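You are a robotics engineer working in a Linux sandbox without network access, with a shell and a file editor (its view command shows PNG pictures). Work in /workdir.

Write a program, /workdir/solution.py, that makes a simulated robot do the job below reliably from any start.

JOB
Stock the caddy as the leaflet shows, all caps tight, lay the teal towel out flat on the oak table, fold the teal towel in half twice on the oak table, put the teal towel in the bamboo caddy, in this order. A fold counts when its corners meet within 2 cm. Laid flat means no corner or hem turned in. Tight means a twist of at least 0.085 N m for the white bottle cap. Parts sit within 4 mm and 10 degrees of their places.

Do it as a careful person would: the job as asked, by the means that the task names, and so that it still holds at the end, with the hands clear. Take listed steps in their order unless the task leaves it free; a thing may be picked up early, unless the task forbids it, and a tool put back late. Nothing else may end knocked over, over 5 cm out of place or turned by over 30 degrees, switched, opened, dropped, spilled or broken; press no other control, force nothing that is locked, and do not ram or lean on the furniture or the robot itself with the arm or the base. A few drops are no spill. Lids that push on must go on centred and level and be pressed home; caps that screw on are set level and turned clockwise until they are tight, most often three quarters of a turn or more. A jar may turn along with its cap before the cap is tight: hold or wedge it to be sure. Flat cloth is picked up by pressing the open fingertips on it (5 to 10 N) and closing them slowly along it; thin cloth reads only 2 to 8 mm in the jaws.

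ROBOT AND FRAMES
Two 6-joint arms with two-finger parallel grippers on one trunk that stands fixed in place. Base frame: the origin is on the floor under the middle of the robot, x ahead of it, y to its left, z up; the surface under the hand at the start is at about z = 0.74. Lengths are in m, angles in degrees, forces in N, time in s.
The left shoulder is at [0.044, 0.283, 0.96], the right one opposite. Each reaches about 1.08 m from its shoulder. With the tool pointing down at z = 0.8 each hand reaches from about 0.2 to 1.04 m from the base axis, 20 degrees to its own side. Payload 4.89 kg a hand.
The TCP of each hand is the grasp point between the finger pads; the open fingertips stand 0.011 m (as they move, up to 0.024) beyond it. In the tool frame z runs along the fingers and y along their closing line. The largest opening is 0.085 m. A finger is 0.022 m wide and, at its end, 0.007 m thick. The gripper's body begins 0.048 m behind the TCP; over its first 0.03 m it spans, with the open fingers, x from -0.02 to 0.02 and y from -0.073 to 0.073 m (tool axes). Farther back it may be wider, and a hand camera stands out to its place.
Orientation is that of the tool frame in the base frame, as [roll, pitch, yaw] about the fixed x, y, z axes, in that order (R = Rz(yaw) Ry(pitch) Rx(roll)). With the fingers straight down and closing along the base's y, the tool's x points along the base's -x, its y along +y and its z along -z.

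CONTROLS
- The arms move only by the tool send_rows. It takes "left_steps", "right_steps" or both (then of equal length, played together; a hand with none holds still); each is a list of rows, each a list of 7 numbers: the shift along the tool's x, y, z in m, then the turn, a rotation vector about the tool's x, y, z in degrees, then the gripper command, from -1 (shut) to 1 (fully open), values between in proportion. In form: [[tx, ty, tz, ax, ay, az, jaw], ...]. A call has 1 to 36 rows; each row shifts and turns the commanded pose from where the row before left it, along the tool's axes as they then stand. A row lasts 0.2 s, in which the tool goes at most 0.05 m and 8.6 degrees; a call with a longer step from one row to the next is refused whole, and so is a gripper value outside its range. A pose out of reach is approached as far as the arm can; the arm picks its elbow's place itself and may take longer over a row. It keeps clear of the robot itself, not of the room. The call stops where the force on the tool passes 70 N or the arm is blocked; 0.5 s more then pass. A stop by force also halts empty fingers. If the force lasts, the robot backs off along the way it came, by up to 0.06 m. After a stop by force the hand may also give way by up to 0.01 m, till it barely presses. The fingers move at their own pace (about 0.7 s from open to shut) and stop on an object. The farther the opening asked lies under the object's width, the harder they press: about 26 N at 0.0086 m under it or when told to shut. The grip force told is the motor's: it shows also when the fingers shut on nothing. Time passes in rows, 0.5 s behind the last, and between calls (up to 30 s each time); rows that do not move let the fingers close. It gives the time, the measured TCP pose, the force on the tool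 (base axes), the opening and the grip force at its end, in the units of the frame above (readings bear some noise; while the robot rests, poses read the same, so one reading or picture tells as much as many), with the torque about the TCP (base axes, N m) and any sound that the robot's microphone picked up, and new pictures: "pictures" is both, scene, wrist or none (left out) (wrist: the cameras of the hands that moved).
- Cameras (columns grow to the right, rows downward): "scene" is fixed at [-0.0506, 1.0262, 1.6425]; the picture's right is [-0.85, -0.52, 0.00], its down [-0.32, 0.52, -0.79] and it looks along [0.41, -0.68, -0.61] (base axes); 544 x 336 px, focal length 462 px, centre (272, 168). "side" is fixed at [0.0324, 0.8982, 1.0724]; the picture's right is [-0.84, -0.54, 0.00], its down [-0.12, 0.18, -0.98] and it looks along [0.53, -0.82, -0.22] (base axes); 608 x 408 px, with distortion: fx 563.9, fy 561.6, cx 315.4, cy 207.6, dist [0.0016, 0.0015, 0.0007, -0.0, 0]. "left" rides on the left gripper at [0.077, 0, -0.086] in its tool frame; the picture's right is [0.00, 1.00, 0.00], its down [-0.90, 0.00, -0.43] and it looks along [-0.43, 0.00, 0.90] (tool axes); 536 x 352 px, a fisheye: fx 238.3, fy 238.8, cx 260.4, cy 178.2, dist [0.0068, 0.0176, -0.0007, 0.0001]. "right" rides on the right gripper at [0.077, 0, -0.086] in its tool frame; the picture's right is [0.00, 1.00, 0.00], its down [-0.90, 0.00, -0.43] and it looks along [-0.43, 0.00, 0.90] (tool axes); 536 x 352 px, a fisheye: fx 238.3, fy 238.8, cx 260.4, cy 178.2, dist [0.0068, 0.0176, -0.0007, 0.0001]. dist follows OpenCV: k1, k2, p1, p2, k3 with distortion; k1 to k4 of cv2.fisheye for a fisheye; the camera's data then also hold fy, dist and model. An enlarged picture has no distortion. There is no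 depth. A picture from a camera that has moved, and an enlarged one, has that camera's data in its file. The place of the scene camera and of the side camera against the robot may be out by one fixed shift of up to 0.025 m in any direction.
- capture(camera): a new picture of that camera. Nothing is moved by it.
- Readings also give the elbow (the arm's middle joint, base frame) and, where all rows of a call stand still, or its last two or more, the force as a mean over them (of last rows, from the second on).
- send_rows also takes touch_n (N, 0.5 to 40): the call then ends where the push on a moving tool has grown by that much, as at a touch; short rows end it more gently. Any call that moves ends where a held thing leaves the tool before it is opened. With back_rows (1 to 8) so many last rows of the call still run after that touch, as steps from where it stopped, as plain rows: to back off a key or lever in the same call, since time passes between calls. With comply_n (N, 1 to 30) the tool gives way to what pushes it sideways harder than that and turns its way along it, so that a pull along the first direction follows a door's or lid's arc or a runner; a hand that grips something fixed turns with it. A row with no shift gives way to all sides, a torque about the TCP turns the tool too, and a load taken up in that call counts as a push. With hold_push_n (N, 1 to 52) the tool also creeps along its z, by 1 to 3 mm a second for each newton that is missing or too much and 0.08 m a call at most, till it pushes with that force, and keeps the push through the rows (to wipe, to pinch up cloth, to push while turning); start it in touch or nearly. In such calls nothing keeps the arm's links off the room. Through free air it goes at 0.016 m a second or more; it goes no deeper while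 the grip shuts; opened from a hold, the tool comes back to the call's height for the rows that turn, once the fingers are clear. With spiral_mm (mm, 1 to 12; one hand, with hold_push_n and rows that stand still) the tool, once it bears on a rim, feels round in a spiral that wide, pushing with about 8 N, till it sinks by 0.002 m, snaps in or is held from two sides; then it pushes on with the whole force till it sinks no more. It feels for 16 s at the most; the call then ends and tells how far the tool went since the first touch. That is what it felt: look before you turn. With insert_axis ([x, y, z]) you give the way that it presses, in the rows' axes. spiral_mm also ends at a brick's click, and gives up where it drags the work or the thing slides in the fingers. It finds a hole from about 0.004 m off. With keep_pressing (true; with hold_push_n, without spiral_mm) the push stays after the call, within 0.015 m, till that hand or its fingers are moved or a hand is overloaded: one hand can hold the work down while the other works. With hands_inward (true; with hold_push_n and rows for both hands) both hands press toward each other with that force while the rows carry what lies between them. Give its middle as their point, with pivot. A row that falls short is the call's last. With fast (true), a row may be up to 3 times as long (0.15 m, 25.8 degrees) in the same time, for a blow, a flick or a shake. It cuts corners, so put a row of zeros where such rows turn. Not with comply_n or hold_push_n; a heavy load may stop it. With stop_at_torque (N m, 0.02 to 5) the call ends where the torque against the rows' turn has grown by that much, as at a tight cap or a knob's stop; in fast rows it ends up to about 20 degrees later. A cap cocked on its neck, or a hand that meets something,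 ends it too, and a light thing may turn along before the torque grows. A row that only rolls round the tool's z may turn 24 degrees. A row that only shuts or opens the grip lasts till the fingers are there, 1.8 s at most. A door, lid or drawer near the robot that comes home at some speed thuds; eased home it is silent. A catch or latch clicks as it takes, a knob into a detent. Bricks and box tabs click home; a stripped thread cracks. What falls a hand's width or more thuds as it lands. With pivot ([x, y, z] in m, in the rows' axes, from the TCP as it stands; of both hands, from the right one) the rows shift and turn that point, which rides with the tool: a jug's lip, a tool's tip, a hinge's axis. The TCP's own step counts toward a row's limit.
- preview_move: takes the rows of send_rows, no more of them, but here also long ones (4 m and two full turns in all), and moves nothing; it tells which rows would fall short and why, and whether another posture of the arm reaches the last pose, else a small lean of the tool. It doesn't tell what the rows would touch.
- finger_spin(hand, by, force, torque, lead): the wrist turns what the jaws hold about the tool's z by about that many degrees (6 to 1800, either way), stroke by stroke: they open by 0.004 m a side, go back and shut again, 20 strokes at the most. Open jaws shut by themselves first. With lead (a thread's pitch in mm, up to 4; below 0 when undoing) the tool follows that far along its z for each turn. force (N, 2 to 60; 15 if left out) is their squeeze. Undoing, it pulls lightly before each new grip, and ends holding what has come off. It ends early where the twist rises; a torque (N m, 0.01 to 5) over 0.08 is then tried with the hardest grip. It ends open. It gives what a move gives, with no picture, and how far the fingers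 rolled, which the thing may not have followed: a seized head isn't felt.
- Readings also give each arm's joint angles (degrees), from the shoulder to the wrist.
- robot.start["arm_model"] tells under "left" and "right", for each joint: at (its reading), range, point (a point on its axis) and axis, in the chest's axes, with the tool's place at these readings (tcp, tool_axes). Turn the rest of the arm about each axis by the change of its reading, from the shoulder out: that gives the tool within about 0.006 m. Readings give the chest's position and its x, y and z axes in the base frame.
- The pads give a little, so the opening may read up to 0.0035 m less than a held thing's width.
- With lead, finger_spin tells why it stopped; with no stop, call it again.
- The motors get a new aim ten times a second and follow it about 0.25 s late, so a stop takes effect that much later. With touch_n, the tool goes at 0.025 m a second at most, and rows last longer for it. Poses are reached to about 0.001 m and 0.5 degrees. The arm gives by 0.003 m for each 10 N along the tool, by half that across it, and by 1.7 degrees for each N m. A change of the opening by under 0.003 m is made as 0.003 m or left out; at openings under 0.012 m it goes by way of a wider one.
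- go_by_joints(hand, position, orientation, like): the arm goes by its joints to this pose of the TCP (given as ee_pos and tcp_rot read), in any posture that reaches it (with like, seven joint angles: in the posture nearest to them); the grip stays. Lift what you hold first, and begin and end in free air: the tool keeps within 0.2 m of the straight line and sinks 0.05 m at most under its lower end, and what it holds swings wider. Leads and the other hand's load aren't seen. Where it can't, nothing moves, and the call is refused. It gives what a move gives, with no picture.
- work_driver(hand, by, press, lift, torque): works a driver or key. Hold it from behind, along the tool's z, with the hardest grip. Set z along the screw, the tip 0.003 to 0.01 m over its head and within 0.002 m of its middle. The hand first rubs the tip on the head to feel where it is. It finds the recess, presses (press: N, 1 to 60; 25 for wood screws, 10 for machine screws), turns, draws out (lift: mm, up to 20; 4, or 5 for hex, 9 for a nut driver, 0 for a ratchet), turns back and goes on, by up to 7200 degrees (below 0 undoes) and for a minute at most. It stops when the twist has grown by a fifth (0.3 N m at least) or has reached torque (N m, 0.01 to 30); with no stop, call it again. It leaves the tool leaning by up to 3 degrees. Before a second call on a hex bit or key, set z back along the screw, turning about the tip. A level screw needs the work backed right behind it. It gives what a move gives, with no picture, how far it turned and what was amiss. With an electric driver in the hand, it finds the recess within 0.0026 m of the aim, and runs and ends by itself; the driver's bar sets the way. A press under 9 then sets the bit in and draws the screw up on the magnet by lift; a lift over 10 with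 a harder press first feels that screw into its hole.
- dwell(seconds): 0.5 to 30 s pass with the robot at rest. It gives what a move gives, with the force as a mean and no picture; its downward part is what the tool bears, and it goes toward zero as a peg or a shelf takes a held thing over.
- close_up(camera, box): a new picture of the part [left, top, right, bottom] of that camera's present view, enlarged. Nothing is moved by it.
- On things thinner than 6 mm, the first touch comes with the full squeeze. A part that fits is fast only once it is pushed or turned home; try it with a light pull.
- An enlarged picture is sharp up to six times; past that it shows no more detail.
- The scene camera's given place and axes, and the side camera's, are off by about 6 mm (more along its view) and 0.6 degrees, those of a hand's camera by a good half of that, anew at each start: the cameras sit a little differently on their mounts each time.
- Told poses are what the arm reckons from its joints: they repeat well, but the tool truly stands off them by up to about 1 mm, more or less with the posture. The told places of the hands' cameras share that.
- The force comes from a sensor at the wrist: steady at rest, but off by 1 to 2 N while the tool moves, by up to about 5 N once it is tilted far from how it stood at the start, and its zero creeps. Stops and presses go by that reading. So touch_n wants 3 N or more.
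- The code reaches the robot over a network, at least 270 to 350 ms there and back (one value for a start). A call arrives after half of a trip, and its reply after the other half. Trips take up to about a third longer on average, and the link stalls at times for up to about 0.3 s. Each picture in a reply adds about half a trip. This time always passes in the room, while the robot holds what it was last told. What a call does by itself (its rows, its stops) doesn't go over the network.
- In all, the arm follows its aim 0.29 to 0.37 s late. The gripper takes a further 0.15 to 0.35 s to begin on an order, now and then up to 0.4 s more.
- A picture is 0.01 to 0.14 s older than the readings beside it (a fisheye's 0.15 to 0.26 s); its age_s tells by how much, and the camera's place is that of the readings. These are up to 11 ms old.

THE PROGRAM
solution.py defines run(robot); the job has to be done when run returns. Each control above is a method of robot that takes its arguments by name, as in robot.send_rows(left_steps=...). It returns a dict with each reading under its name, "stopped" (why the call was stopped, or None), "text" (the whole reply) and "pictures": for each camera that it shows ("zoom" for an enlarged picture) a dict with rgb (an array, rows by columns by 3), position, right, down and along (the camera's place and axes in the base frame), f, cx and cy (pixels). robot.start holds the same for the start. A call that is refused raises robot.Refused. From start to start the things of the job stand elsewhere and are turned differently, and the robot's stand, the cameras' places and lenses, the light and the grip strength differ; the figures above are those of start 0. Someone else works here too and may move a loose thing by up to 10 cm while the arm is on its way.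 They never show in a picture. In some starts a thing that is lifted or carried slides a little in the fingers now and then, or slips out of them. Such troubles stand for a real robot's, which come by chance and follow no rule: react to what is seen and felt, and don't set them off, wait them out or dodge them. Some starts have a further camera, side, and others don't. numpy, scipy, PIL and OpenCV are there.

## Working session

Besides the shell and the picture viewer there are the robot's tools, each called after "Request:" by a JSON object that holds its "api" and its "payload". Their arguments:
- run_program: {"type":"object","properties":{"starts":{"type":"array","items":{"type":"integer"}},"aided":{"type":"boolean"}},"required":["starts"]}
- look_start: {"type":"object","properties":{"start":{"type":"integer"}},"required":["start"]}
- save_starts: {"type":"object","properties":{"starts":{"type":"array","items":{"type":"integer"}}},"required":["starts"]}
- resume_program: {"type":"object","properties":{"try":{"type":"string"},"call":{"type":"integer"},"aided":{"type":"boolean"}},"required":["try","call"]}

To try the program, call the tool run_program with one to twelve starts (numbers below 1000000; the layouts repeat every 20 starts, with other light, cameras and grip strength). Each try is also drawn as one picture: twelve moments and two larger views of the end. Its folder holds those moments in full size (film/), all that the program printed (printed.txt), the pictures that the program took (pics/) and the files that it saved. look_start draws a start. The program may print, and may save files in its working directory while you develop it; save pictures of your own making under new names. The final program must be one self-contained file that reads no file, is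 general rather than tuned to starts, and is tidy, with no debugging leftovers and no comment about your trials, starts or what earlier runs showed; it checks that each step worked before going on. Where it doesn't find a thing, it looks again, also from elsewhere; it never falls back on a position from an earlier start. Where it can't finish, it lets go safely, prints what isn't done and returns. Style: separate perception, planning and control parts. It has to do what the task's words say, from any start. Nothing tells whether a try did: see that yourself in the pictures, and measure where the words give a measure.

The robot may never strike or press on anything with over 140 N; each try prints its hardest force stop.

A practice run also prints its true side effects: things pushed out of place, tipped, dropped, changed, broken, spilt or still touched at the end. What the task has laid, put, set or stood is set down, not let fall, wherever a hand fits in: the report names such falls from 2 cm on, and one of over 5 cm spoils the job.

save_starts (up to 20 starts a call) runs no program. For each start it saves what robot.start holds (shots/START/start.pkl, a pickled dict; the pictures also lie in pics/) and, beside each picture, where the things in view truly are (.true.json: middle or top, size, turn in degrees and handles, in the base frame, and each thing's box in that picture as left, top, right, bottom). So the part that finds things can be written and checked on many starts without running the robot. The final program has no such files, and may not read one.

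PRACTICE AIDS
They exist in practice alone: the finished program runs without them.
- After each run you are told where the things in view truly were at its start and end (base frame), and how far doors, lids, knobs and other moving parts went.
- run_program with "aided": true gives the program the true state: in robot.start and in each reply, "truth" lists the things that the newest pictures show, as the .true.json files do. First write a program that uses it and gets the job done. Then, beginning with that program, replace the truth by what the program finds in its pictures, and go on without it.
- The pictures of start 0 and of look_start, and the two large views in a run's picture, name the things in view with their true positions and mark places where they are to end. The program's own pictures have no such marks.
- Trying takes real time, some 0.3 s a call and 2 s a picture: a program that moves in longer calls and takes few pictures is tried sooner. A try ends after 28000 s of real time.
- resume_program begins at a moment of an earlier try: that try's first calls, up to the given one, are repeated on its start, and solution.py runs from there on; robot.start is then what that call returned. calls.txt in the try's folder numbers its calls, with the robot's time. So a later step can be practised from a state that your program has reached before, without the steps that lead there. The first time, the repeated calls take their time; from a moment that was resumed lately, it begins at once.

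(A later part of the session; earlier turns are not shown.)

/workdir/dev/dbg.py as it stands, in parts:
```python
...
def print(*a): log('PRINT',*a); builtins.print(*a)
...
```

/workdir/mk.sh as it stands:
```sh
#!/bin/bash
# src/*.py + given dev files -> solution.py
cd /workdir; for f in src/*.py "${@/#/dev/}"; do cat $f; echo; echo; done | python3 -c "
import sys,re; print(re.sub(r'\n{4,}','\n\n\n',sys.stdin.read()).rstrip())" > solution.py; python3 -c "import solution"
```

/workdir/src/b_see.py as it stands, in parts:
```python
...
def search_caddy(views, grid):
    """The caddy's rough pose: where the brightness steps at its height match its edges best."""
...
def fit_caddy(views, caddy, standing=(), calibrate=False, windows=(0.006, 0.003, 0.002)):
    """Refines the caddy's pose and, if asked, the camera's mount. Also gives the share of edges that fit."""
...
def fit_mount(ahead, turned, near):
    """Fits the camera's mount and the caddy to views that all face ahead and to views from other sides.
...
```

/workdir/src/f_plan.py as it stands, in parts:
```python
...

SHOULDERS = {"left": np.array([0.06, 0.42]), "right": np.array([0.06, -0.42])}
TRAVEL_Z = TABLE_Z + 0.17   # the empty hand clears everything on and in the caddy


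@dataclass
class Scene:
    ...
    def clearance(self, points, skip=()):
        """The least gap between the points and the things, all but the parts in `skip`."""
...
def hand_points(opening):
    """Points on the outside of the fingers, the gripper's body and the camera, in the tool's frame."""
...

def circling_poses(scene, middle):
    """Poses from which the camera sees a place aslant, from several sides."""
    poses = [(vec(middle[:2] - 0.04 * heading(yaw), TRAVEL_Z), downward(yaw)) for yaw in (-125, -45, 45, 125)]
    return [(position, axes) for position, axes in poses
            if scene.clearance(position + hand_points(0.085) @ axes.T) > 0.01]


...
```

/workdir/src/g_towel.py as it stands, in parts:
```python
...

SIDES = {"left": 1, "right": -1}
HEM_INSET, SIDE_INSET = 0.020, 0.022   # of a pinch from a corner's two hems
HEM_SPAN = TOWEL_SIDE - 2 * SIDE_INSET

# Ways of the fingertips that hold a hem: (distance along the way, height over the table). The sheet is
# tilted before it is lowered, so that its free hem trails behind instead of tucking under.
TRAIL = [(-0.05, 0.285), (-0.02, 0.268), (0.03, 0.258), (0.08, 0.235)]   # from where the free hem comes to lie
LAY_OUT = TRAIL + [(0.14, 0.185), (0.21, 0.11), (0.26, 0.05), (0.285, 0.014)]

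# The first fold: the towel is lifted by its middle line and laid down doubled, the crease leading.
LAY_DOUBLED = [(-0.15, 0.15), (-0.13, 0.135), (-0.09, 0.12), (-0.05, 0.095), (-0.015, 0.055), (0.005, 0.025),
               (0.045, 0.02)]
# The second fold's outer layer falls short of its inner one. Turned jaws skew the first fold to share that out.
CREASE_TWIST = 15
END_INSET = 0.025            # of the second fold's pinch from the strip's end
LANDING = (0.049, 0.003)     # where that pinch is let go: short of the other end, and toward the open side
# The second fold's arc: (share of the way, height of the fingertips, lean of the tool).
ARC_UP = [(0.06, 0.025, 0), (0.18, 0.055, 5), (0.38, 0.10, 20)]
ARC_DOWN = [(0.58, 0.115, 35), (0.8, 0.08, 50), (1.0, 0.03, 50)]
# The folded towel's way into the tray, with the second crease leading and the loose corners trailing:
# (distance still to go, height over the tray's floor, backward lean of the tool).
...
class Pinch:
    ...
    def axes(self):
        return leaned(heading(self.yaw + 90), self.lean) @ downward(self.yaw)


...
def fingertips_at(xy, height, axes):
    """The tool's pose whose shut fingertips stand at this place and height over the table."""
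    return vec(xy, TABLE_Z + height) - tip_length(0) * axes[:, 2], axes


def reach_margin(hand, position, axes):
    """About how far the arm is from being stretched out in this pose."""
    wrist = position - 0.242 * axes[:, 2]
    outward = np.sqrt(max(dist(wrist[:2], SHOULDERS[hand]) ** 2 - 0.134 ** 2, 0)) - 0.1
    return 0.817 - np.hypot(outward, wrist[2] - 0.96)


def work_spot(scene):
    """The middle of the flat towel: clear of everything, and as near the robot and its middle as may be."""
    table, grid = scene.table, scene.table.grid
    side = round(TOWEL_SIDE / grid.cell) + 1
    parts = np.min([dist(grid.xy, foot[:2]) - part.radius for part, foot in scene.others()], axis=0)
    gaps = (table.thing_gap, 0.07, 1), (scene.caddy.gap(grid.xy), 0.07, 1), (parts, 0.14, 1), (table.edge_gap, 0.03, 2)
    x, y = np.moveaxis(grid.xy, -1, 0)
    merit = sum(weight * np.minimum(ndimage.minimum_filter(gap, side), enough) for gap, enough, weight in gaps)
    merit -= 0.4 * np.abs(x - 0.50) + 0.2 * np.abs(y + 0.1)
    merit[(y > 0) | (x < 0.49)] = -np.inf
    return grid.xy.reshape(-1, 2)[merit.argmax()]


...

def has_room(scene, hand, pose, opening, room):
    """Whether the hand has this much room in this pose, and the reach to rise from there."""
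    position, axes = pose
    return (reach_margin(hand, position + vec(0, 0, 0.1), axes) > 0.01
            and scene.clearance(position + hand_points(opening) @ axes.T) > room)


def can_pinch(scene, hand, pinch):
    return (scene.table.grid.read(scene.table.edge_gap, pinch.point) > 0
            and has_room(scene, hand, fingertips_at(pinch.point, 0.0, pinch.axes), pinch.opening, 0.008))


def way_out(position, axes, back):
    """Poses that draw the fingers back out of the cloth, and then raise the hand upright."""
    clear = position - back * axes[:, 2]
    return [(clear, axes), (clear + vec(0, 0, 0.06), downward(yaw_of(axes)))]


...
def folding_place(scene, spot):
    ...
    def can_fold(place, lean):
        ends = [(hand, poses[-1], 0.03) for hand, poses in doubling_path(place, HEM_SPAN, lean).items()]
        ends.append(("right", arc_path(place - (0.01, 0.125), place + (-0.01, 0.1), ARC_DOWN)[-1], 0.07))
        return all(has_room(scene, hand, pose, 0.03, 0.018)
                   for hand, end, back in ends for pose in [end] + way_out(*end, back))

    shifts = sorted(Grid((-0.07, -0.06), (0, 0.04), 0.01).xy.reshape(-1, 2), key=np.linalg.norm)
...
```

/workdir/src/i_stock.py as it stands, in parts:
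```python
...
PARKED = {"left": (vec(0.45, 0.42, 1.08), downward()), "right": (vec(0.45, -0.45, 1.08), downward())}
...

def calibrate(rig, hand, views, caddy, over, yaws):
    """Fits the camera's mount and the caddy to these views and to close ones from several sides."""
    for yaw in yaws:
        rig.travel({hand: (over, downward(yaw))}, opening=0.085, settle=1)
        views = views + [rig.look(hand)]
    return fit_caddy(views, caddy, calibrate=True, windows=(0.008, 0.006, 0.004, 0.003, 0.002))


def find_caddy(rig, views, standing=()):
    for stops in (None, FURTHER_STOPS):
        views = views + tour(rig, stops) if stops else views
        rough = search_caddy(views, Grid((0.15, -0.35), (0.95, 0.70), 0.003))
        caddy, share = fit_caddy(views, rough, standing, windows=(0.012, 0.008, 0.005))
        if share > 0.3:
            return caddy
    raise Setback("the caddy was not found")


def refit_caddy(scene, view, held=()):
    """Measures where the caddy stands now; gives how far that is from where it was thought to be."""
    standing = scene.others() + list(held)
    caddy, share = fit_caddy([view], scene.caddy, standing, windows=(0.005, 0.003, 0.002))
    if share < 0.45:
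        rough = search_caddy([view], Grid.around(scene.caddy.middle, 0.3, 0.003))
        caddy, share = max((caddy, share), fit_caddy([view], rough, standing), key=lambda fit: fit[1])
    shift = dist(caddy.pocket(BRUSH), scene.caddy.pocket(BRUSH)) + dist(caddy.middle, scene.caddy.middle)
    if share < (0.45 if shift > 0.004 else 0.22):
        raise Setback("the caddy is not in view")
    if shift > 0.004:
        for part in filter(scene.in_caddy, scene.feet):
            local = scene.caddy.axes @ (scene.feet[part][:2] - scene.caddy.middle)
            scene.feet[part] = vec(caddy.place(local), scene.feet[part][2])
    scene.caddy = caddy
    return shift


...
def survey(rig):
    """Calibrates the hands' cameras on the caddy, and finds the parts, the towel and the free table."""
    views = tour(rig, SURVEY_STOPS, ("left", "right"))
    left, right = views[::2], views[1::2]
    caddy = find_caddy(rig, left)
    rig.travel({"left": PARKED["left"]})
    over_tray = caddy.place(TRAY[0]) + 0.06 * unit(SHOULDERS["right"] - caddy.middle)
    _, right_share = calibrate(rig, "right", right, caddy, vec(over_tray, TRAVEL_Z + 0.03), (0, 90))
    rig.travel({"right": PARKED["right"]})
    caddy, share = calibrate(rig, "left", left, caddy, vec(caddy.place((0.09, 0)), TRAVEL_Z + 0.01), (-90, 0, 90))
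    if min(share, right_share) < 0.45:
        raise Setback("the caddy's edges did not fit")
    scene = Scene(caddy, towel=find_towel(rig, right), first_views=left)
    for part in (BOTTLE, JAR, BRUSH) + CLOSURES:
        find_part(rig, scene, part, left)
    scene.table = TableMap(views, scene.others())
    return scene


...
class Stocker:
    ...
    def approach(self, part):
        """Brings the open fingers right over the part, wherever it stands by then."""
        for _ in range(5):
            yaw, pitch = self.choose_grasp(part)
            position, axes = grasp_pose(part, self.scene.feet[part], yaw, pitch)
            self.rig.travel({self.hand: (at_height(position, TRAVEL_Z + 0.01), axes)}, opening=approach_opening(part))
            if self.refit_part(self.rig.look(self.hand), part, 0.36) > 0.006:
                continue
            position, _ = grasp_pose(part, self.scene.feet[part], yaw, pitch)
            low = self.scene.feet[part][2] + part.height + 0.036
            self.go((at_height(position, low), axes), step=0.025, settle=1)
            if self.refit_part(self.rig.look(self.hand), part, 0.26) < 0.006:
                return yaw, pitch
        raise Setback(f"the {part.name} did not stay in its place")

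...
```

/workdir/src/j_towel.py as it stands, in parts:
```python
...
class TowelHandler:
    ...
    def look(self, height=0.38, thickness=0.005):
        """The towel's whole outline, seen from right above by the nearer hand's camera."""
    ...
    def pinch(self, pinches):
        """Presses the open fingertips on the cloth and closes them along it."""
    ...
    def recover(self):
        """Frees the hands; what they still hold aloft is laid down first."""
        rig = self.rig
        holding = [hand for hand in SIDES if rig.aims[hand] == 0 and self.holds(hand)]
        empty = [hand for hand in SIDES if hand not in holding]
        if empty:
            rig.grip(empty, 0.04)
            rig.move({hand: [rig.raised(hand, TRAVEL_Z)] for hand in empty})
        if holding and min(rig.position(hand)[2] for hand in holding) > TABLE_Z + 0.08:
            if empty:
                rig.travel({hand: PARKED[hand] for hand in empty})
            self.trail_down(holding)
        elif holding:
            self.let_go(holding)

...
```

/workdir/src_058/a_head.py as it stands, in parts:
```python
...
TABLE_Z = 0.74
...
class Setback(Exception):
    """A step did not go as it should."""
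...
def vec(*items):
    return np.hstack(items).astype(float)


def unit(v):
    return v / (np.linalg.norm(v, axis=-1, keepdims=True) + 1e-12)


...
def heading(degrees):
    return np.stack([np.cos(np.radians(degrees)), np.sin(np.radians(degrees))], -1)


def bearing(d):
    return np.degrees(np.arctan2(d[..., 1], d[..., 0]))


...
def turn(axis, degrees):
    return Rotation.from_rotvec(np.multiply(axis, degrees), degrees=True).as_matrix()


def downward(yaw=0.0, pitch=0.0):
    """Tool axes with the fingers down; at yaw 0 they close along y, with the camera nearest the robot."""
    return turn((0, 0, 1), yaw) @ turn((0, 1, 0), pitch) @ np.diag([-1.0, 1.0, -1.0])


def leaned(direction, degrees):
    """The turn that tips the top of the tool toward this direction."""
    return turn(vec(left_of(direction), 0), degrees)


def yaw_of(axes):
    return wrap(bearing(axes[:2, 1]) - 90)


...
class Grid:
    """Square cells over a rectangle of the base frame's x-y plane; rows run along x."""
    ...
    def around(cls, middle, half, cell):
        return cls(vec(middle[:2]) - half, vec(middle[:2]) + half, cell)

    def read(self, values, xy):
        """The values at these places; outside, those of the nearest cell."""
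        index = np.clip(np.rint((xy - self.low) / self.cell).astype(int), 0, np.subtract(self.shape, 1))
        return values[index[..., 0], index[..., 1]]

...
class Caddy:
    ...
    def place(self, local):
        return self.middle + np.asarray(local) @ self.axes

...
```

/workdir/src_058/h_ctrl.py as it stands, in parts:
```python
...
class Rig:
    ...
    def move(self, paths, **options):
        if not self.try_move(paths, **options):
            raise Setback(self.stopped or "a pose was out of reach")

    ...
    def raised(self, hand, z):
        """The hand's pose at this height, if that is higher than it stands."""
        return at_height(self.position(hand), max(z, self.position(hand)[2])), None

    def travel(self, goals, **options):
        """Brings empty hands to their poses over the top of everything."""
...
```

```bash
cd /workdir; n=$(grep -n '== fold_first' runs/060_start124/log.txt | head -1 | cut -d: -f1); ./lg.sh runs/060_start124/log.txt $n $((n+24)) 330 | sed -E 's/F\[[^]]*\]//g' | tail -14; cat sc2.py; python3 - <<'E'
exec(open('src/a_head.py').read()+open('src/f_plan.py').read().split('@dataclass')[0]+open('src/g_towel.py').read())
def wl(hand,position,axes):
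    wrist=position-0.242*axes[:,2]; off=wrist[:2]-SHOULDERS[hand]
    out=heading(bearing(off)+SIDES[hand]*np.degrees(np.arcsin(0.134/np.linalg.norm(off))))
    link=0.1*unit(vec(axes[2,2],-axes[:2,2]@out))
    return 0.817-np.linalg.norm(vec(off@out,wrist[2]-0.96)+link)
ax=leaned(vec(1,0),45)@downward(-90)
for p in [(0.551,-0.193,0.790),(0.562,-0.179,0.793),(0.635,-0.084,0.790),(0.547,-0.198,0.792),(0.5365,-0.193,0.776)]:
    print(p,wl('left',vec(p),ax),reach_margin('left',vec(p),ax))
E
```

```text
269 t612 l [ 0.5365 -0.1933 0.7758] y-90  T-0.04 w0.0305 g0.0 r [ 0.5374 -0.4463 0.7766] y90  T0.05 w0.03 g0.1 
270 t613 l [ 0.551 -0.1932 0.7904] y-90  T0.0 w0.0305 g0.0 r [ 0.5587 -0.4463 0.7979] y90  T0.08 w0.03 g0.0 
PRINT setback: a pose was out of reach
== recover 
271 t615 l [ 0.5505 -0.1929 0.7905] y-90  T-0.04 w0.0403 g0.0 r [ 0.5585 -0.4464 0.798 ] y90  T0.06 w0.04 g0.0 
272 t616 l [ 0.5492 -0.1917 0.8303] y-90  T-0.03 w0.0403 g0.2 r [ 0.5588 -0.4465 0.8728] y90  T0.08 w0.04 g0.1 
PRINT setback: a pose was out of reach
== recover 
273 t617 l [ 0.549 -0.1915 0.8302] y-90  T-0.03 w0.0403 g0.0 r [ 0.5587 -0.4464 0.8725] y90  T0.08 w0.04 g0.1 
274 t618 l [ 0.5469 -0.1891 0.86 ] y-89  T-0.04 w0.0403 g0.0 r [ 0.5583 -0.4461 0.8916] y90  T0.09 w0.04 g0.1 
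PRINT setback: a pose was out of reach
== recover 
275 t620 l [ 0.5471 -0.1892 0.86 ] y-89  T-0.01 w0.0403 g0.0 r [ 0.5585 -0.4461 0.8914] y90  T0.05 w0.04 g0.0 
276 t621 l [ 0.5459 -0.1889 0.8766] y-89  T-0.05 w0.0403 g0.1 r [ 0.5585 -0.4463 0.9004] y90  T0.12 w0.04 g0.1 
from sc import *
def clear(sc,poses,op):
    out=[]
    for (p0,a0),(p1,a1) in zip(poses,poses[1:]):
        for t in np.linspace(0,1,5):
            a=a0@turn(Rotation.from_matrix(a0.T@a1).as_rotvec(degrees=True),t)
            out.append(sc.clearance(p0+t*(p1-p0)+hand_points(op)@a.T))
    return 1000*min(out)
def letgo(pose,back):
    p,a=pose; q=p-back*a[:,2]; return [pose,(q,a),(q+vec(0,0,0.06),downward(yaw_of(a)))]
for k,sc in scenes():
    s0=work_spot(sc); s,lean=folding_place(sc,s0); P=doubling_path(s,0.256,lean)
    corners=s+0.15*np.array([[1,1],[-1,1],[-1,-1],[1,-1.]]); pin=crease_pinches(corners)
    box=s+vec(-0.012,0)+np.array([[.075,.15],[-.075,.15],[-.075,-.15],[.075,-.15]]); ep=end_pinch(box,8); way=fold_way(box)
    arc=arc_path(ep.point,landing(box[:2].mean(0)-0.016*way,way),ARC_UP+ARC_DOWN)
    lay={w:hem_path(s-vec(w*0.158,0),w,LAY_OUT,HEM_SPAN) for w in(-1,1)}
    print(k,s,(s-s0).round(2),'lean %.0f'%lean,'pinch %.0f'%clear(sc,[fingertips_at(pin['left'].point,h,pin['left'].axes) for h in(0.1,0)],0.042),
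      'lay1 %.0f %.0f'%tuple(clear(sc,P[h]+letgo(P[h][-1],0.03),0.03) for h in SIDES),'arc %.0f'%clear(sc,arc+letgo(arc[-1],0.07),0.025),
      'spread',[round(clear(sc,lay[w][h]+letgo(lay[w][h][-1],0.07),0.03)) for w in(-1,1) for h in SIDES])
(0.551, -0.193, 0.79) -0.0008043709734244509 0.02469002234129214
(0.562, -0.179, 0.793) -0.00023095563697772548 0.025958789291643414
(0.635, -0.084, 0.79) -0.0019780390263874903 0.026631407834945442
(0.547, -0.198, 0.792) -0.0012853814049126333 0.024195045762676504
(0.5365, -0.193, 0.776) 0.011084658509725842 0.03529053482498301
```

```bash
cd /workdir; python3 - <<'E'
import re
s=open('src/g_towel.py').read()
i=s.index('def reach_margin('); j=s.index('def work_spot(')
s=s[:i]+s[j:]
s=s.replace('''SIDES = {"left": 1, "right": -1}
''','')
s=s.replace('''def has_room(scene, hand, pose, opening, room):
    """Whether the hand has this much room in this pose, and the reach to rise from there."""
    position, axes = pose
    return (reach_margin(hand, position + vec(0, 0, 0.1), axes) > 0.01
            and scene.clearance(position + hand_points(opening) @ axes.T) > room)


def can_pinch(scene, hand, pinch):
    return (scene.table.grid.read(scene.table.edge_gap, pinch.point) > 0
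            and has_room(scene, hand, fingertips_at(pinch.point, 0.0, pinch.axes), pinch.opening, 0.008))


def way_out(position, axes, back):
    """Poses that draw the fingers back out of the cloth, and then raise the hand upright."""
    clear = position - back * axes[:, 2]
    return [(clear, axes), (clear + vec(0, 0, 0.06), downward(yaw_of(axes)))]
''','''def has_room(scene, hand, poses, opening, room):
    """Whether the hand reaches these poses and has this much room in them."""
    return all(reach_margin(hand, position, axes) > 0.01
               and scene.clearance(position + hand_points(opening) @ axes.T) > room for position, axes in poses)


def can_pinch(scene, hand, pinch):
    poses = [fingertips_at(pinch.point, height, pinch.axes) for height in (0.0, 0.1)]
    return (scene.table.grid.read(scene.table.edge_gap, pinch.point) > 0
            and has_room(scene, hand, poses, pinch.opening, 0.008))


def way_out(position, axes, back):
    """Poses that draw the fingers back out of the cloth while the hand begins to right itself, then raise it."""
    clear, upright = position - back * axes[:, 2], downward(yaw_of(axes))
    righting = Rotation.from_matrix(upright @ axes.T).as_rotvec(degrees=True)
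    return [(clear, turn(righting, 0.2) @ axes), (clear + vec(0, 0, 0.06), upright)]
''')
s=s.replace('''        return all(has_room(scene, hand, pose, 0.03, 0.018)
                   for hand, end, back in ends for pose in [end] + way_out(*end, back))
''','''        return all(has_room(scene, hand, [end] + way_out(*end, back), 0.03, 0.018) for hand, end, back in ends)
''')
open('src/g_towel.py','w').write(s)

s=open('src/f_plan.py').read()
s=s.replace('''SHOULDERS = {"left": np.array([0.06, 0.42]), "right": np.array([0.06, -0.42])}
TRAVEL_Z = TABLE_Z + 0.17   # the empty hand clears everything on and in the caddy

''','''SIDES = {"left": 1, "right": -1}
SHOULDERS = {hand: vec(0.06, 0.42 * side) for hand, side in SIDES.items()}   # the arms' upright axes
SHOULDER_Z = 0.96
TRAVEL_Z = TABLE_Z + 0.17   # the empty hand clears everything on and in the caddy


def wrist_joints(hand, position, axes):
    """Where the wrist's first two joints lie in the arm's upright plane, as (outward, upward) from the shoulder."""
    wrist = position - 0.242 * axes[:, 2]
    offset = wrist[:2] - SHOULDERS[hand]
    outward = heading(bearing(offset) + SIDES[hand] * np.degrees(np.arcsin(min(0.134 / np.linalg.norm(offset), 1))))
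    second = vec(offset @ outward, wrist[2] - SHOULDER_Z)
    return np.array([second + 0.1 * unit(vec(axes[2, 2], -axes[:2, 2] @ outward)), second])


def reach_margin(hand, position, axes):
    """How far the arm is from being stretched out in this pose."""
    return 0.816 - np.linalg.norm(wrist_joints(hand, position, axes)[0])

''')
i=s.index('    wrist = position - 0.242 * axes[:, 2]\n    inward'); j=s.index('def circling_poses')
s=s[:i]+'''    return SHOULDER_Z + wrist_joints("left", position, axes)[:, 1].min() > TABLE_Z + 0.175


'''+s[j:]
open('src/f_plan.py','w').write(s)

s=open('src/j_towel.py').read()
s=s.replace('''            rig.move({hand: [rig.raised(hand, TRAVEL_Z)] for hand in empty})
''','''            rig.move({hand: [(rig.raised(hand, TRAVEL_Z)[0], downward(yaw_of(rig.axes(hand))))] for hand in empty})
''')
open('src/j_towel.py','w').write(s)

s=open('src/i_stock.py').read()
i=s.index('def calibrate('); j=s.index('def find_caddy(')
s=s[:i]+'''def calibrate(rig, hand, views, caddy, over, yaws):
    """Fits the camera's mount and the caddy to these views and to close ones from several sides."""
    ahead, turned = list(views), []
    for yaw in yaws:
        rig.travel({hand: (over, downward(yaw))}, opening=0.085, settle=1)
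        (turned if yaw else ahead).append(rig.look(hand))
    caddy, share = fit_mount(ahead, turned, caddy.middle)
    if share < 0.45:
        raise Setback("the caddy's edges did not fit")
    return caddy


'''+s[j:]
s=s.replace('''    _, right_share = calibrate(rig, "right", right, caddy, vec(over_tray, TRAVEL_Z + 0.03), (0, 90))
    rig.travel({"right": PARKED["right"]})
    caddy, share = calibrate(rig, "left", left, caddy, vec(caddy.place((0.09, 0)), TRAVEL_Z + 0.01), (-90, 0, 90))
    if min(share, right_share) < 0.45:
        raise Setback("the caddy's edges did not fit")
''','''    calibrate(rig, "right", right, caddy, vec(over_tray, TRAVEL_Z + 0.03), (0, 90))
    rig.travel({"right": PARKED["right"]})
    caddy = calibrate(rig, "left", left, caddy, vec(caddy.place((0.09, 0)), TRAVEL_Z + 0.01), (-90, 0, 90))
''')
s=s.replace('''        """Brings the open fingers right over the part, wherever it stands by then."""
        for _ in range(5):
''','''        """Brings the open fingers right over the part, wherever it stands by then.

        The hand's shadow can spoil its likeness, so later rounds ask for less of that.
        """
        for strictness in (1.0, 0.6, 0.4, 0.2, 0.2):
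''')
s=s.replace('part, 0.36) > 0.006','part, 0.36 * strictness) > 0.006').replace('part, 0.26) < 0.006','part, 0.26 * strictness) < 0.006')
open('src/i_stock.py','w').write(s)
E
./mk.sh && sed -i 's/^def letgo.*/def letgo(pose,back): return [pose]+way_out(*pose,back)\ndef _x(pose,back):/' sc2.py && python3 sc2.py; n=$(grep -n 'not in view' runs/060_start120/log.txt | head -1 | cut -d: -f1); ./lg.sh runs/060_start120/log.txt $((n-12)) $((n+22)) 150
```

```text
0 [ 0.5  -0.24] [ 0.   -0.04] lean 45 pinch 99 lay1 34 70 arc 48 spread [75, 68, 53, 70]
1 [ 0.49 -0.3 ] [-0.01 -0.04] lean 45 pinch 96 lay1 20 60 arc 47 spread [65, 55, 53, 60]
2 [ 0.505 -0.2  ] [0. 0.] lean 45 pinch 72 lay1 22 56 arc 42 spread [35, 30, 65, 66]
3 [ 0.545 -0.16 ] [-0.01 -0.01] lean 45 pinch 77 lay1 20 54 arc 53 spread [49, 29, 73, 53]
4 [ 0.475 -0.32 ] [-0.03  0.  ] lean 45 pinch 60 lay1 36 35 arc 35 spread [19, 19, 48, 35]
5 [ 0.505 -0.25 ] [0. 0.] lean 45 pinch 72 lay1 29 56 arc 42 spread [30, 30, 65, 71]
6 [ 0.485 -0.305] [-0.01  0.01] lean 45 pinch 149 lay1 33 22 arc 60 spread [60, 21, 45, 35]
7 [ 0.5  -0.25] [0. 0.] lean 45 pinch 68 lay1 42 100 arc 24 spread [75, 75, 39, 89]
8 [ 0.51 -0.25] [0. 0.] lean 45 pinch 72 lay1 20 56 arc 38 spread [35, 30, 66, 66]
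9 [ 0.5 -0.1] [0. 0.] lean 45 pinch 68 lay1 60 105 arc 24 spread [85, 105, 80, 105]
10 [ 0.575 -0.22 ] [-0.03  0.03] lean 40 pinch 61 lay1 25 50 arc 36 spread [29, 19, 33, 35]
11 [ 0.535 -0.24 ] [-0.02  0.01] lean 45 pinch 67 lay1 38 52 arc 54 spread [29, 29, 52, 44]
12 [ 0.5   -0.165] [0. 0.] lean 45 pinch 120 lay1 34 49 arc 71 spread [67, 40, 35, 55]
13 [ 0.505 -0.15 ] [0. 0.] lean 45 pinch 72 lay1 50 56 arc 42 spread [30, 30, 65, 66]
14 [ 0.46  -0.335] [-0.04  0.01] lean 45 pinch 61 lay1 55 33 arc 32 spread [74, 35, 72, 35]
15 [ 0.5  -0.21] [ 0.   -0.01] lean 45 pinch 77 lay1 34 95 arc 26 spread [75, 75, 50, 89]
16 [ 0.445 -0.25 ] [-0.05  0.  ] lean 45 pinch 72 lay1 20 54 arc 50 spread [29, 29, 63, 75]
17 [ 0.46 -0.33] [-0.04  0.  ] lean 45 pinch 60 lay1 44 35 arc 32 spread [74, 35, 70, 40]
18 [ 0.505 -0.16 ] [ 0.   -0.01] lean 45 pinch 77 lay1 22 56 arc 45 spread [57, 30, 75, 66]
19 [ 0.5   -0.245] [0. 0.] lean 45 pinch 60 lay1 47 22 arc 32 spread [75, 35, 79, 35]
 PART bottle [0.6558 0.313 0.74 ] moved 0.0005 err [ 0.8 -2. ] like 0.8272
56 t115 l [0.6557 0.3127 0.8778] y0 F[0.3, 0.0, -0.2] T0.01 w0.0663 g0.1 
57 look left
 PART bottle [0.6552 0.3132 0.74 ] moved 0.0006 err [ 0.2 -1.8] like 0.8313
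58 t119 l [0.6552 0.3134 0.8079] y0 F[-0.4, 0.2, 0.0] T0.03 w0.0663 g0.1 tch=5 
59 t122 l [0.6551 0.3133 0.808 ] y0 F[-0.9, 0.8, 0.4] T0.01 w0.0415 g35.5 
 CARRY [15, 17, 55, 55, 55, 55, 55]
60 t125 l [0.5335 0.2392 0.8623] y90 F[-0.4, 0.0, -1.3] T0.01 w0.0415 g35.4 
61 look left
 SLIDE bottle 0.0 true off [ 0.7 -0.8 0.3] 1
 CADDY err [ 0.8 -0. ] -0.7 share 0.43 
 CADDY err [-65.4 1.1] -1.1 share 0.44 
PRINT setback: the caddy is not in view
== recover
== set_aside
 CARRY [69, 69, 69, 69, 69, 69, 69]
62 t130 l [0.6448 0.2791 0.8773] y0 F[-1.0, -0.2, -1.8] T0.01 w0.0415 g35.4 
63 look left
 SLIDE bottle 0.0 true off [-0.4 -0.8 0.3] 0
64 t135 l [0.6454 0.28 0.8083] y0 F[-1.6, 0.3, -0.9] T0.01 w0.0415 g35.8 tch=5 
65 t136 l [0.6455 0.28 0.8085] y0 F[-1.7, 0.1, 0.1] T0.01 w0.0568 g0.2 
66 t138 l [0.645 0.28 0.9091] y0 F[-0.1, 0.1, -0.8] T0.0 w0.0568 g0.0 
67 t139 l [0.6446 0.28 0.9301] y0 F[-1.1, 1.0, -1.5] T-0.01 w0.0568 g0.0 
== stand bottle
 GRASP ((0.0), 0)
69 t142 l [0.6456 0.2801 0.9204] y-0 F[-0.5, 0.2, 0.3] T0.01 w0.0666 g0.1 
70 look left
 PART bottle [0.6451 0.2789 0.74 ] moved 0.0012 err [ 0.1 -2.1] like 0.8160
71 t144 l [0.6451 0.2789 0.8782] y0 F[-0.5, 0.4, 0.3] T0.01 w0.0666 g0.0 
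72 look left
 PART bottle [0.645 0.2791 0.74 ] moved 0.0003 err [-0. -1.9] like 0.8271
73 t148 l [0.645 0.2795 0.8079] y0 F[-0.9, 0.6, -0.3] T0.02 w0.0666 g0.2 tch=5 
74 t150 l [0.645 0.2795 0.8081] y0 F[-0.7, 0.5, 0.1] T0.02 w0.0415 g35.7 
 CARRY [15, 45, 55, 55, 55, 55, 55]
75 t154 l [0.5331 0.2389 0.8631] y90 F[-0.6, 0.5, -2.1] T0.01 w0.0415 g36.2 
```

```bash
cd /workdir; python3 - <<'E'
s=open('src/i_stock.py').read()
s=s.replace('''        rough = search_caddy([view], Grid.around(scene.caddy.middle, 0.3, 0.003))
        caddy, share = max((caddy, share), fit_caddy([view], rough, standing), key=lambda fit: fit[1])
''','''        elsewhere = fit_caddy([view], search_caddy([view], Grid.around(scene.caddy.middle, 0.3, 0.003)), standing)
        if elsewhere[1] > share + 0.08:
            caddy, share = elsewhere
''')
open('src/i_stock.py','w').write(s)
E
./st.sh 060 'FOLD[12]|STOW|CLEAR' 130; grep -h 'CADDY' runs/058_start*/log.txt runs/060_start1{20,21,23,24,26,30,31,37,39}/log.txt | awk '{for(i=1;i<=NF;i++) if($i=="share") print $(i+1)}' | sort | uniq -c | awk '{printf "%s:%s ",$2,$1}'; cat src/e_towel.py
```

```text
120: 3 moves
 FOLD1 L [-5,9,6] R [-5,7,6] box [149,302,147,300] f1.00 r0.010 ok
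 FOLD2 spread 10/20 [[-4,9,5],[-6,6,13],[-1,-1,20]] box [142,152,147,142] f1.00 r0.010 ok
 STOW spread 18/23 [[-8,8,5],[-9,10,14],[-8,-8,20]] box [147,157,140,143] f1.00 r0.010 ok mid [-1,7]
 CLEAR 0.036 (252, 'right', array([ 0.477, -0.072, 0.829]))
121: 4 moves
 FOLD1 L [3,6,6] R [-1,5,8] box [143,303,148,292] f1.00 r0.011 ok
 FOLD2 spread 18/20 [[3,6,5],[4,18,8],[1,7,16]] box [141,155,147,146] f1.00 r0.013 ok
 STOW spread 17/19 [[5,7,4],[-1,17,7],[-2,6,16]] box [145,156,150,136] f0.99 r0.013 ok mid [9,-1]
 CLEAR 0.023 (229, 'right', array([ 0.474, -0.104, 0.83 ]))
123: 3 moves
 FOLD1 L [-4,6,7] R [-4,2,5] box [151,301,147,296] f1.00 r0.014 ok
 FOLD2 spread 13/19 [[-5,5,6],[-5,11,11],[-5,-2,18]] box [146,154,146,145] f0.99 r0.015 ok
 STOW spread 13/21 [[-9,2,6],[-8,6,11],[-7,-7,18]] box [148,152,142,141] f0.99 r0.013 ok mid [0,1]
 CLEAR 0.036 (149, 'left', array([0.631, 0.292, 0.918]))
124: 6 moves
 CLEAR 0.035 (168, 'left', array([0.449, 0.168, 0.917]))
126: 2 moves
 CLEAR 0.035 (162, 'left', array([0.531, 0.241, 0.917]))
130: 5 moves
 CLEAR 0.025 (222, 'left', array([ 0.622, -0.084, 0.777]))
131: 2 moves
 CLEAR 0.035 (156, 'left', array([0.633, 0.191, 0.917]))
132: 0 moves
 CLEAR 1.000 None
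134: 0 moves
 CLEAR 1.000 None
136: 0 moves
 CLEAR 1.000 None
137: 3 moves
 CLEAR 0.037 (176, 'left', array([0.347, 0.141, 0.919]))
139: 2 moves
 FOLD1 L [-2,8,7] R [2,2,6] box [145,303,146,297] f1.00 r0.011 ok
 FOLD2 spread 14/21 [[-2,6,5],[-7,8,11],[-12,-3,17]] box [150,152,143,147] f1.00 r0.016 ok
 STOW spread 14/22 [[-5,5,5],[-10,7,11],[-13,-6,17]] box [156,153,141,144] f0.99 r0.014 ok mid [-1,3]
 CLEAR 0.036 (165, 'left', array([0.412, 0.229, 0.918]))
0.26:1 0.36:1 0.37:1 0.40:1 0.41:1 0.42:1 0.43:2 0.44:2 0.45:1 0.47:1 0.48:1 0.49:2 0.53:2 0.54:1 0.55:2 0.56:2 0.58:3 0.59:2 0.60:3 0.61:3 0.62:3 0.63:2 0.64:1 0.65:8 0.66:2 0.67:6 0.68:3 0.69:5 0.70:8 0.71:4 0.72:1 0.73:4 0.74:9 0.75:6 0.76:9 0.77:9 0.78:8 0.79:10 0.80:3 0.81:7 0.82:12 0.83:11 0.84:12 0.85:11 0.86:5 0.87:10 0.88:4 0.89:2 0.91:3 0.92:1 # ======================================================================================
# Perception: the towel
# ======================================================================================

@dataclass
class Corner:
    """A bend of the towel's outline, where two lines along it meet."""
    index: int
    point: np.ndarray
    doubt: float   # 0 for a sharp right angle between straight hems; about 1 and more for a mere bulge


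def fitted_line(points):
    middle = points.mean(0)
    direction = np.linalg.svd(points - middle, full_matrices=False)[2][0]
    return middle, direction * np.sign(direction @ (points[-1] - points[0]))


def crossing(line, other):
    return line[0] + line[1] * cross2(other[0] - line[0], other[1]) / (cross2(line[1], other[1]) + 1e-9)


class Outline:
    """The towel's outline from above, anticlockwise.

    `whole` tells whether all of it was in view; `roughness` is high where hems or ridges show well inside it.
    """
    spacing = 0.002

    def __init__(self, view, middle, half, z):
        grid = Grid.around(middle, half, 0.001)
        cells = at_height(grid.xy, z)
        seen = view.sees(cells)
        rgb = view.sample(cells)
        mask = largest_region(ndimage.binary_opening(seen & towel_coloured(view, rgb), iterations=2))
        if mask.sum() < 500:
            raise Setback("the towel is not in view")
        self.whole = not np.any(mask & ~ndimage.binary_erosion(seen, iterations=4))
        contours, _ = cv2.findContours(mask.T.astype(np.uint8), cv2.RETR_EXTERNAL, cv2.CHAIN_APPROX_NONE)
        loop = ndimage.gaussian_filter1d(grid.low + contours[0][::-1, 0] * grid.cell, 1.5, axis=0, mode="wrap")
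        along = vec(0, np.cumsum(dist(loop[1:], loop[:-1])))
        steps = np.arange(0, along[-1], self.spacing)
        self.points = np.stack([np.interp(steps, along, axis) for axis in loop.T], -1)
        self.middle = grid.xy[mask].mean(0)
        depth = ndimage.distance_transform_edt(ndimage.binary_fill_holes(mask)) * grid.cell
        inner = depth >= min(0.025, depth.max() / 2)
        shade = np.log(rgb[..., 1:].mean(-1) + 5)
        lines = np.abs(ndimage.gaussian_filter(shade, 1.5) - ndimage.gaussian_filter(shade, 4))
        self.inner, self.roughness = grid.xy[inner][::50], np.percentile(lines[inner], 97)
        self.area = cross2(self.points, np.roll(self.points, -1, 0)).sum() / 2
        self.corners = self._corners()

    def stretch(self, index, start, end):
        """The points between these distances along the outline from a given one, in that order."""
        steps = np.linspace(start, end, int(abs(end - start) / self.spacing) + 1) / self.spacing
        return self.points[np.rint(index + steps).astype(int) % len(self.points)]

    def turning(self, near, far):
        """At each point, the angle by which the outline turns between stretches before and behind it."""
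        near, far = round(near / self.spacing), round(far / self.spacing)
        before = np.roll(self.points, near, 0) - np.roll(self.points, far, 0)
        behind = np.roll(self.points, -far, 0) - np.roll(self.points, -near, 0)
        return wrap(bearing(behind) - bearing(before))

    def _corners(self):
        bend, close, wide = self.turning(0, 0.024), self.turning(0.004, 0.016), self.turning(0.006, 0.036)
        corners = []
        for index in np.flatnonzero((bend > 35) & (bend >= ndimage.maximum_filter1d(bend, 21, mode="wrap"))):
            point = crossing(*(fitted_line(self.stretch(index, 0.006 * way, 0.030 * way)) for way in (-1, 1)))
            blunt = dist(point, self.points[index])
            doubt = (abs(close[index] - 88) + abs(wide[index] - 90)) / 60 + ramp(blunt, 0.004, 0.012) / 2
            corners.append(Corner(index, point if blunt < 0.006 else self.points[index], doubt))
        return corners

    def flat_corners(self):
        """The four corners if the towel lies flat, with nothing turned in; else None."""
        corners = sorted(sorted(self.corners, key=lambda c: c.doubt)[:4], key=lambda c: c.index)
        points = np.array([corner.point for corner in corners])
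        if len(corners) < 4 or max(corner.doubt for corner in corners) > 0.5 or self.area < 0.94 * TOWEL_SIDE ** 2:
            return None
        return points if dist(points, np.roll(points, 1, 0)).min() > 0.95 * TOWEL_SIDE else None

    def box(self, toward):
        """The corners of a folded towel, where lines along its four sides meet, anticlockwise.

        The side from the first to the second corner faces most nearly the given way.
        """
        angle = cv2.minAreaRect(self.points.astype(np.float32) * 1000)[2]
        lines = []
        for normal in heading(bearing(toward) + wrap(angle - bearing(toward), 90) + np.arange(-90, 270, 90)):
            out, along = self.points @ normal, self.points @ left_of(normal)
            share = (along - along.min()) / np.ptp(along)
            lines.append(fitted_line(self.points[(out > out.mean()) & (np.abs(share - 0.5) < 0.35)]))
        return np.array([crossing(lines[k], lines[(k + 1) % 4]) for k in range(4)])


@dataclass(frozen=True)
class Fold:
    """What the towel's outline is like when a fold has come out right."""
    name: str
    thickness: float
    width: tuple     # least and most
    length: tuple

    def fits(self, outline, box):
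        sides = dist(box, np.roll(box, -1, 0))
        limits = np.array([self.width, self.length] * 2)
        filled = outline.area / (sides[::2].mean() * sides[1::2].mean())
        return (outline.whole and outline.roughness < 0.032 and 0.95 < filled < 1.06
                and np.all((limits[:, 0] < sides) & (sides < limits[:, 1])))


STRIP = Fold("first fold", 0.01, (0.135, 0.160), (0.280, 0.315))
SQUARE = Fold("second fold", 0.02, (0.135, 0.170), (0.128, 0.168))
STOWED = Fold("folded towel in the tray", 0.03, (0.135, 0.170), (0.125, 0.168))


def corner_near(view, expected, outward, z):
    """The corner of the cloth that sticks out farthest this way, near where one is expected."""
    corners = [corner.point for corner in Outline(view, expected, 0.07, z).corners
               if dist(corner.point, expected) < 0.05]
    if not corners:
        raise Setback("a corner of the towel is not where it should be")
    return max(corners, key=lambda point: point @ outward)


def rough_towel_place(views):
    """Where most of the towel's colour shows on the table."""
    grid = Grid((0.15, -0.85), (1.0, 0.7), 0.005)
    cells = at_height(grid.xy, TABLE_Z + 0.01)
    votes = sum(view.sees(cells) * (towel_coloured(view, view.sample(cells)) - 0.5) for view in views)
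    region = largest_region(ndimage.binary_opening(votes > 0, iterations=2))
    return grid.xy[region].mean(0) if region.sum() * grid.cell ** 2 > 0.006 else None
```

```bash
cd /workdir; ./mk.sh dbg.py && python3 -c "import ast;ast.parse(open('solution.py').read());print('ok')" && python3 -m pyflakes solution.py 2>/dev/null | head; awk 'length>120' src/*.py
```

```text
ok
```

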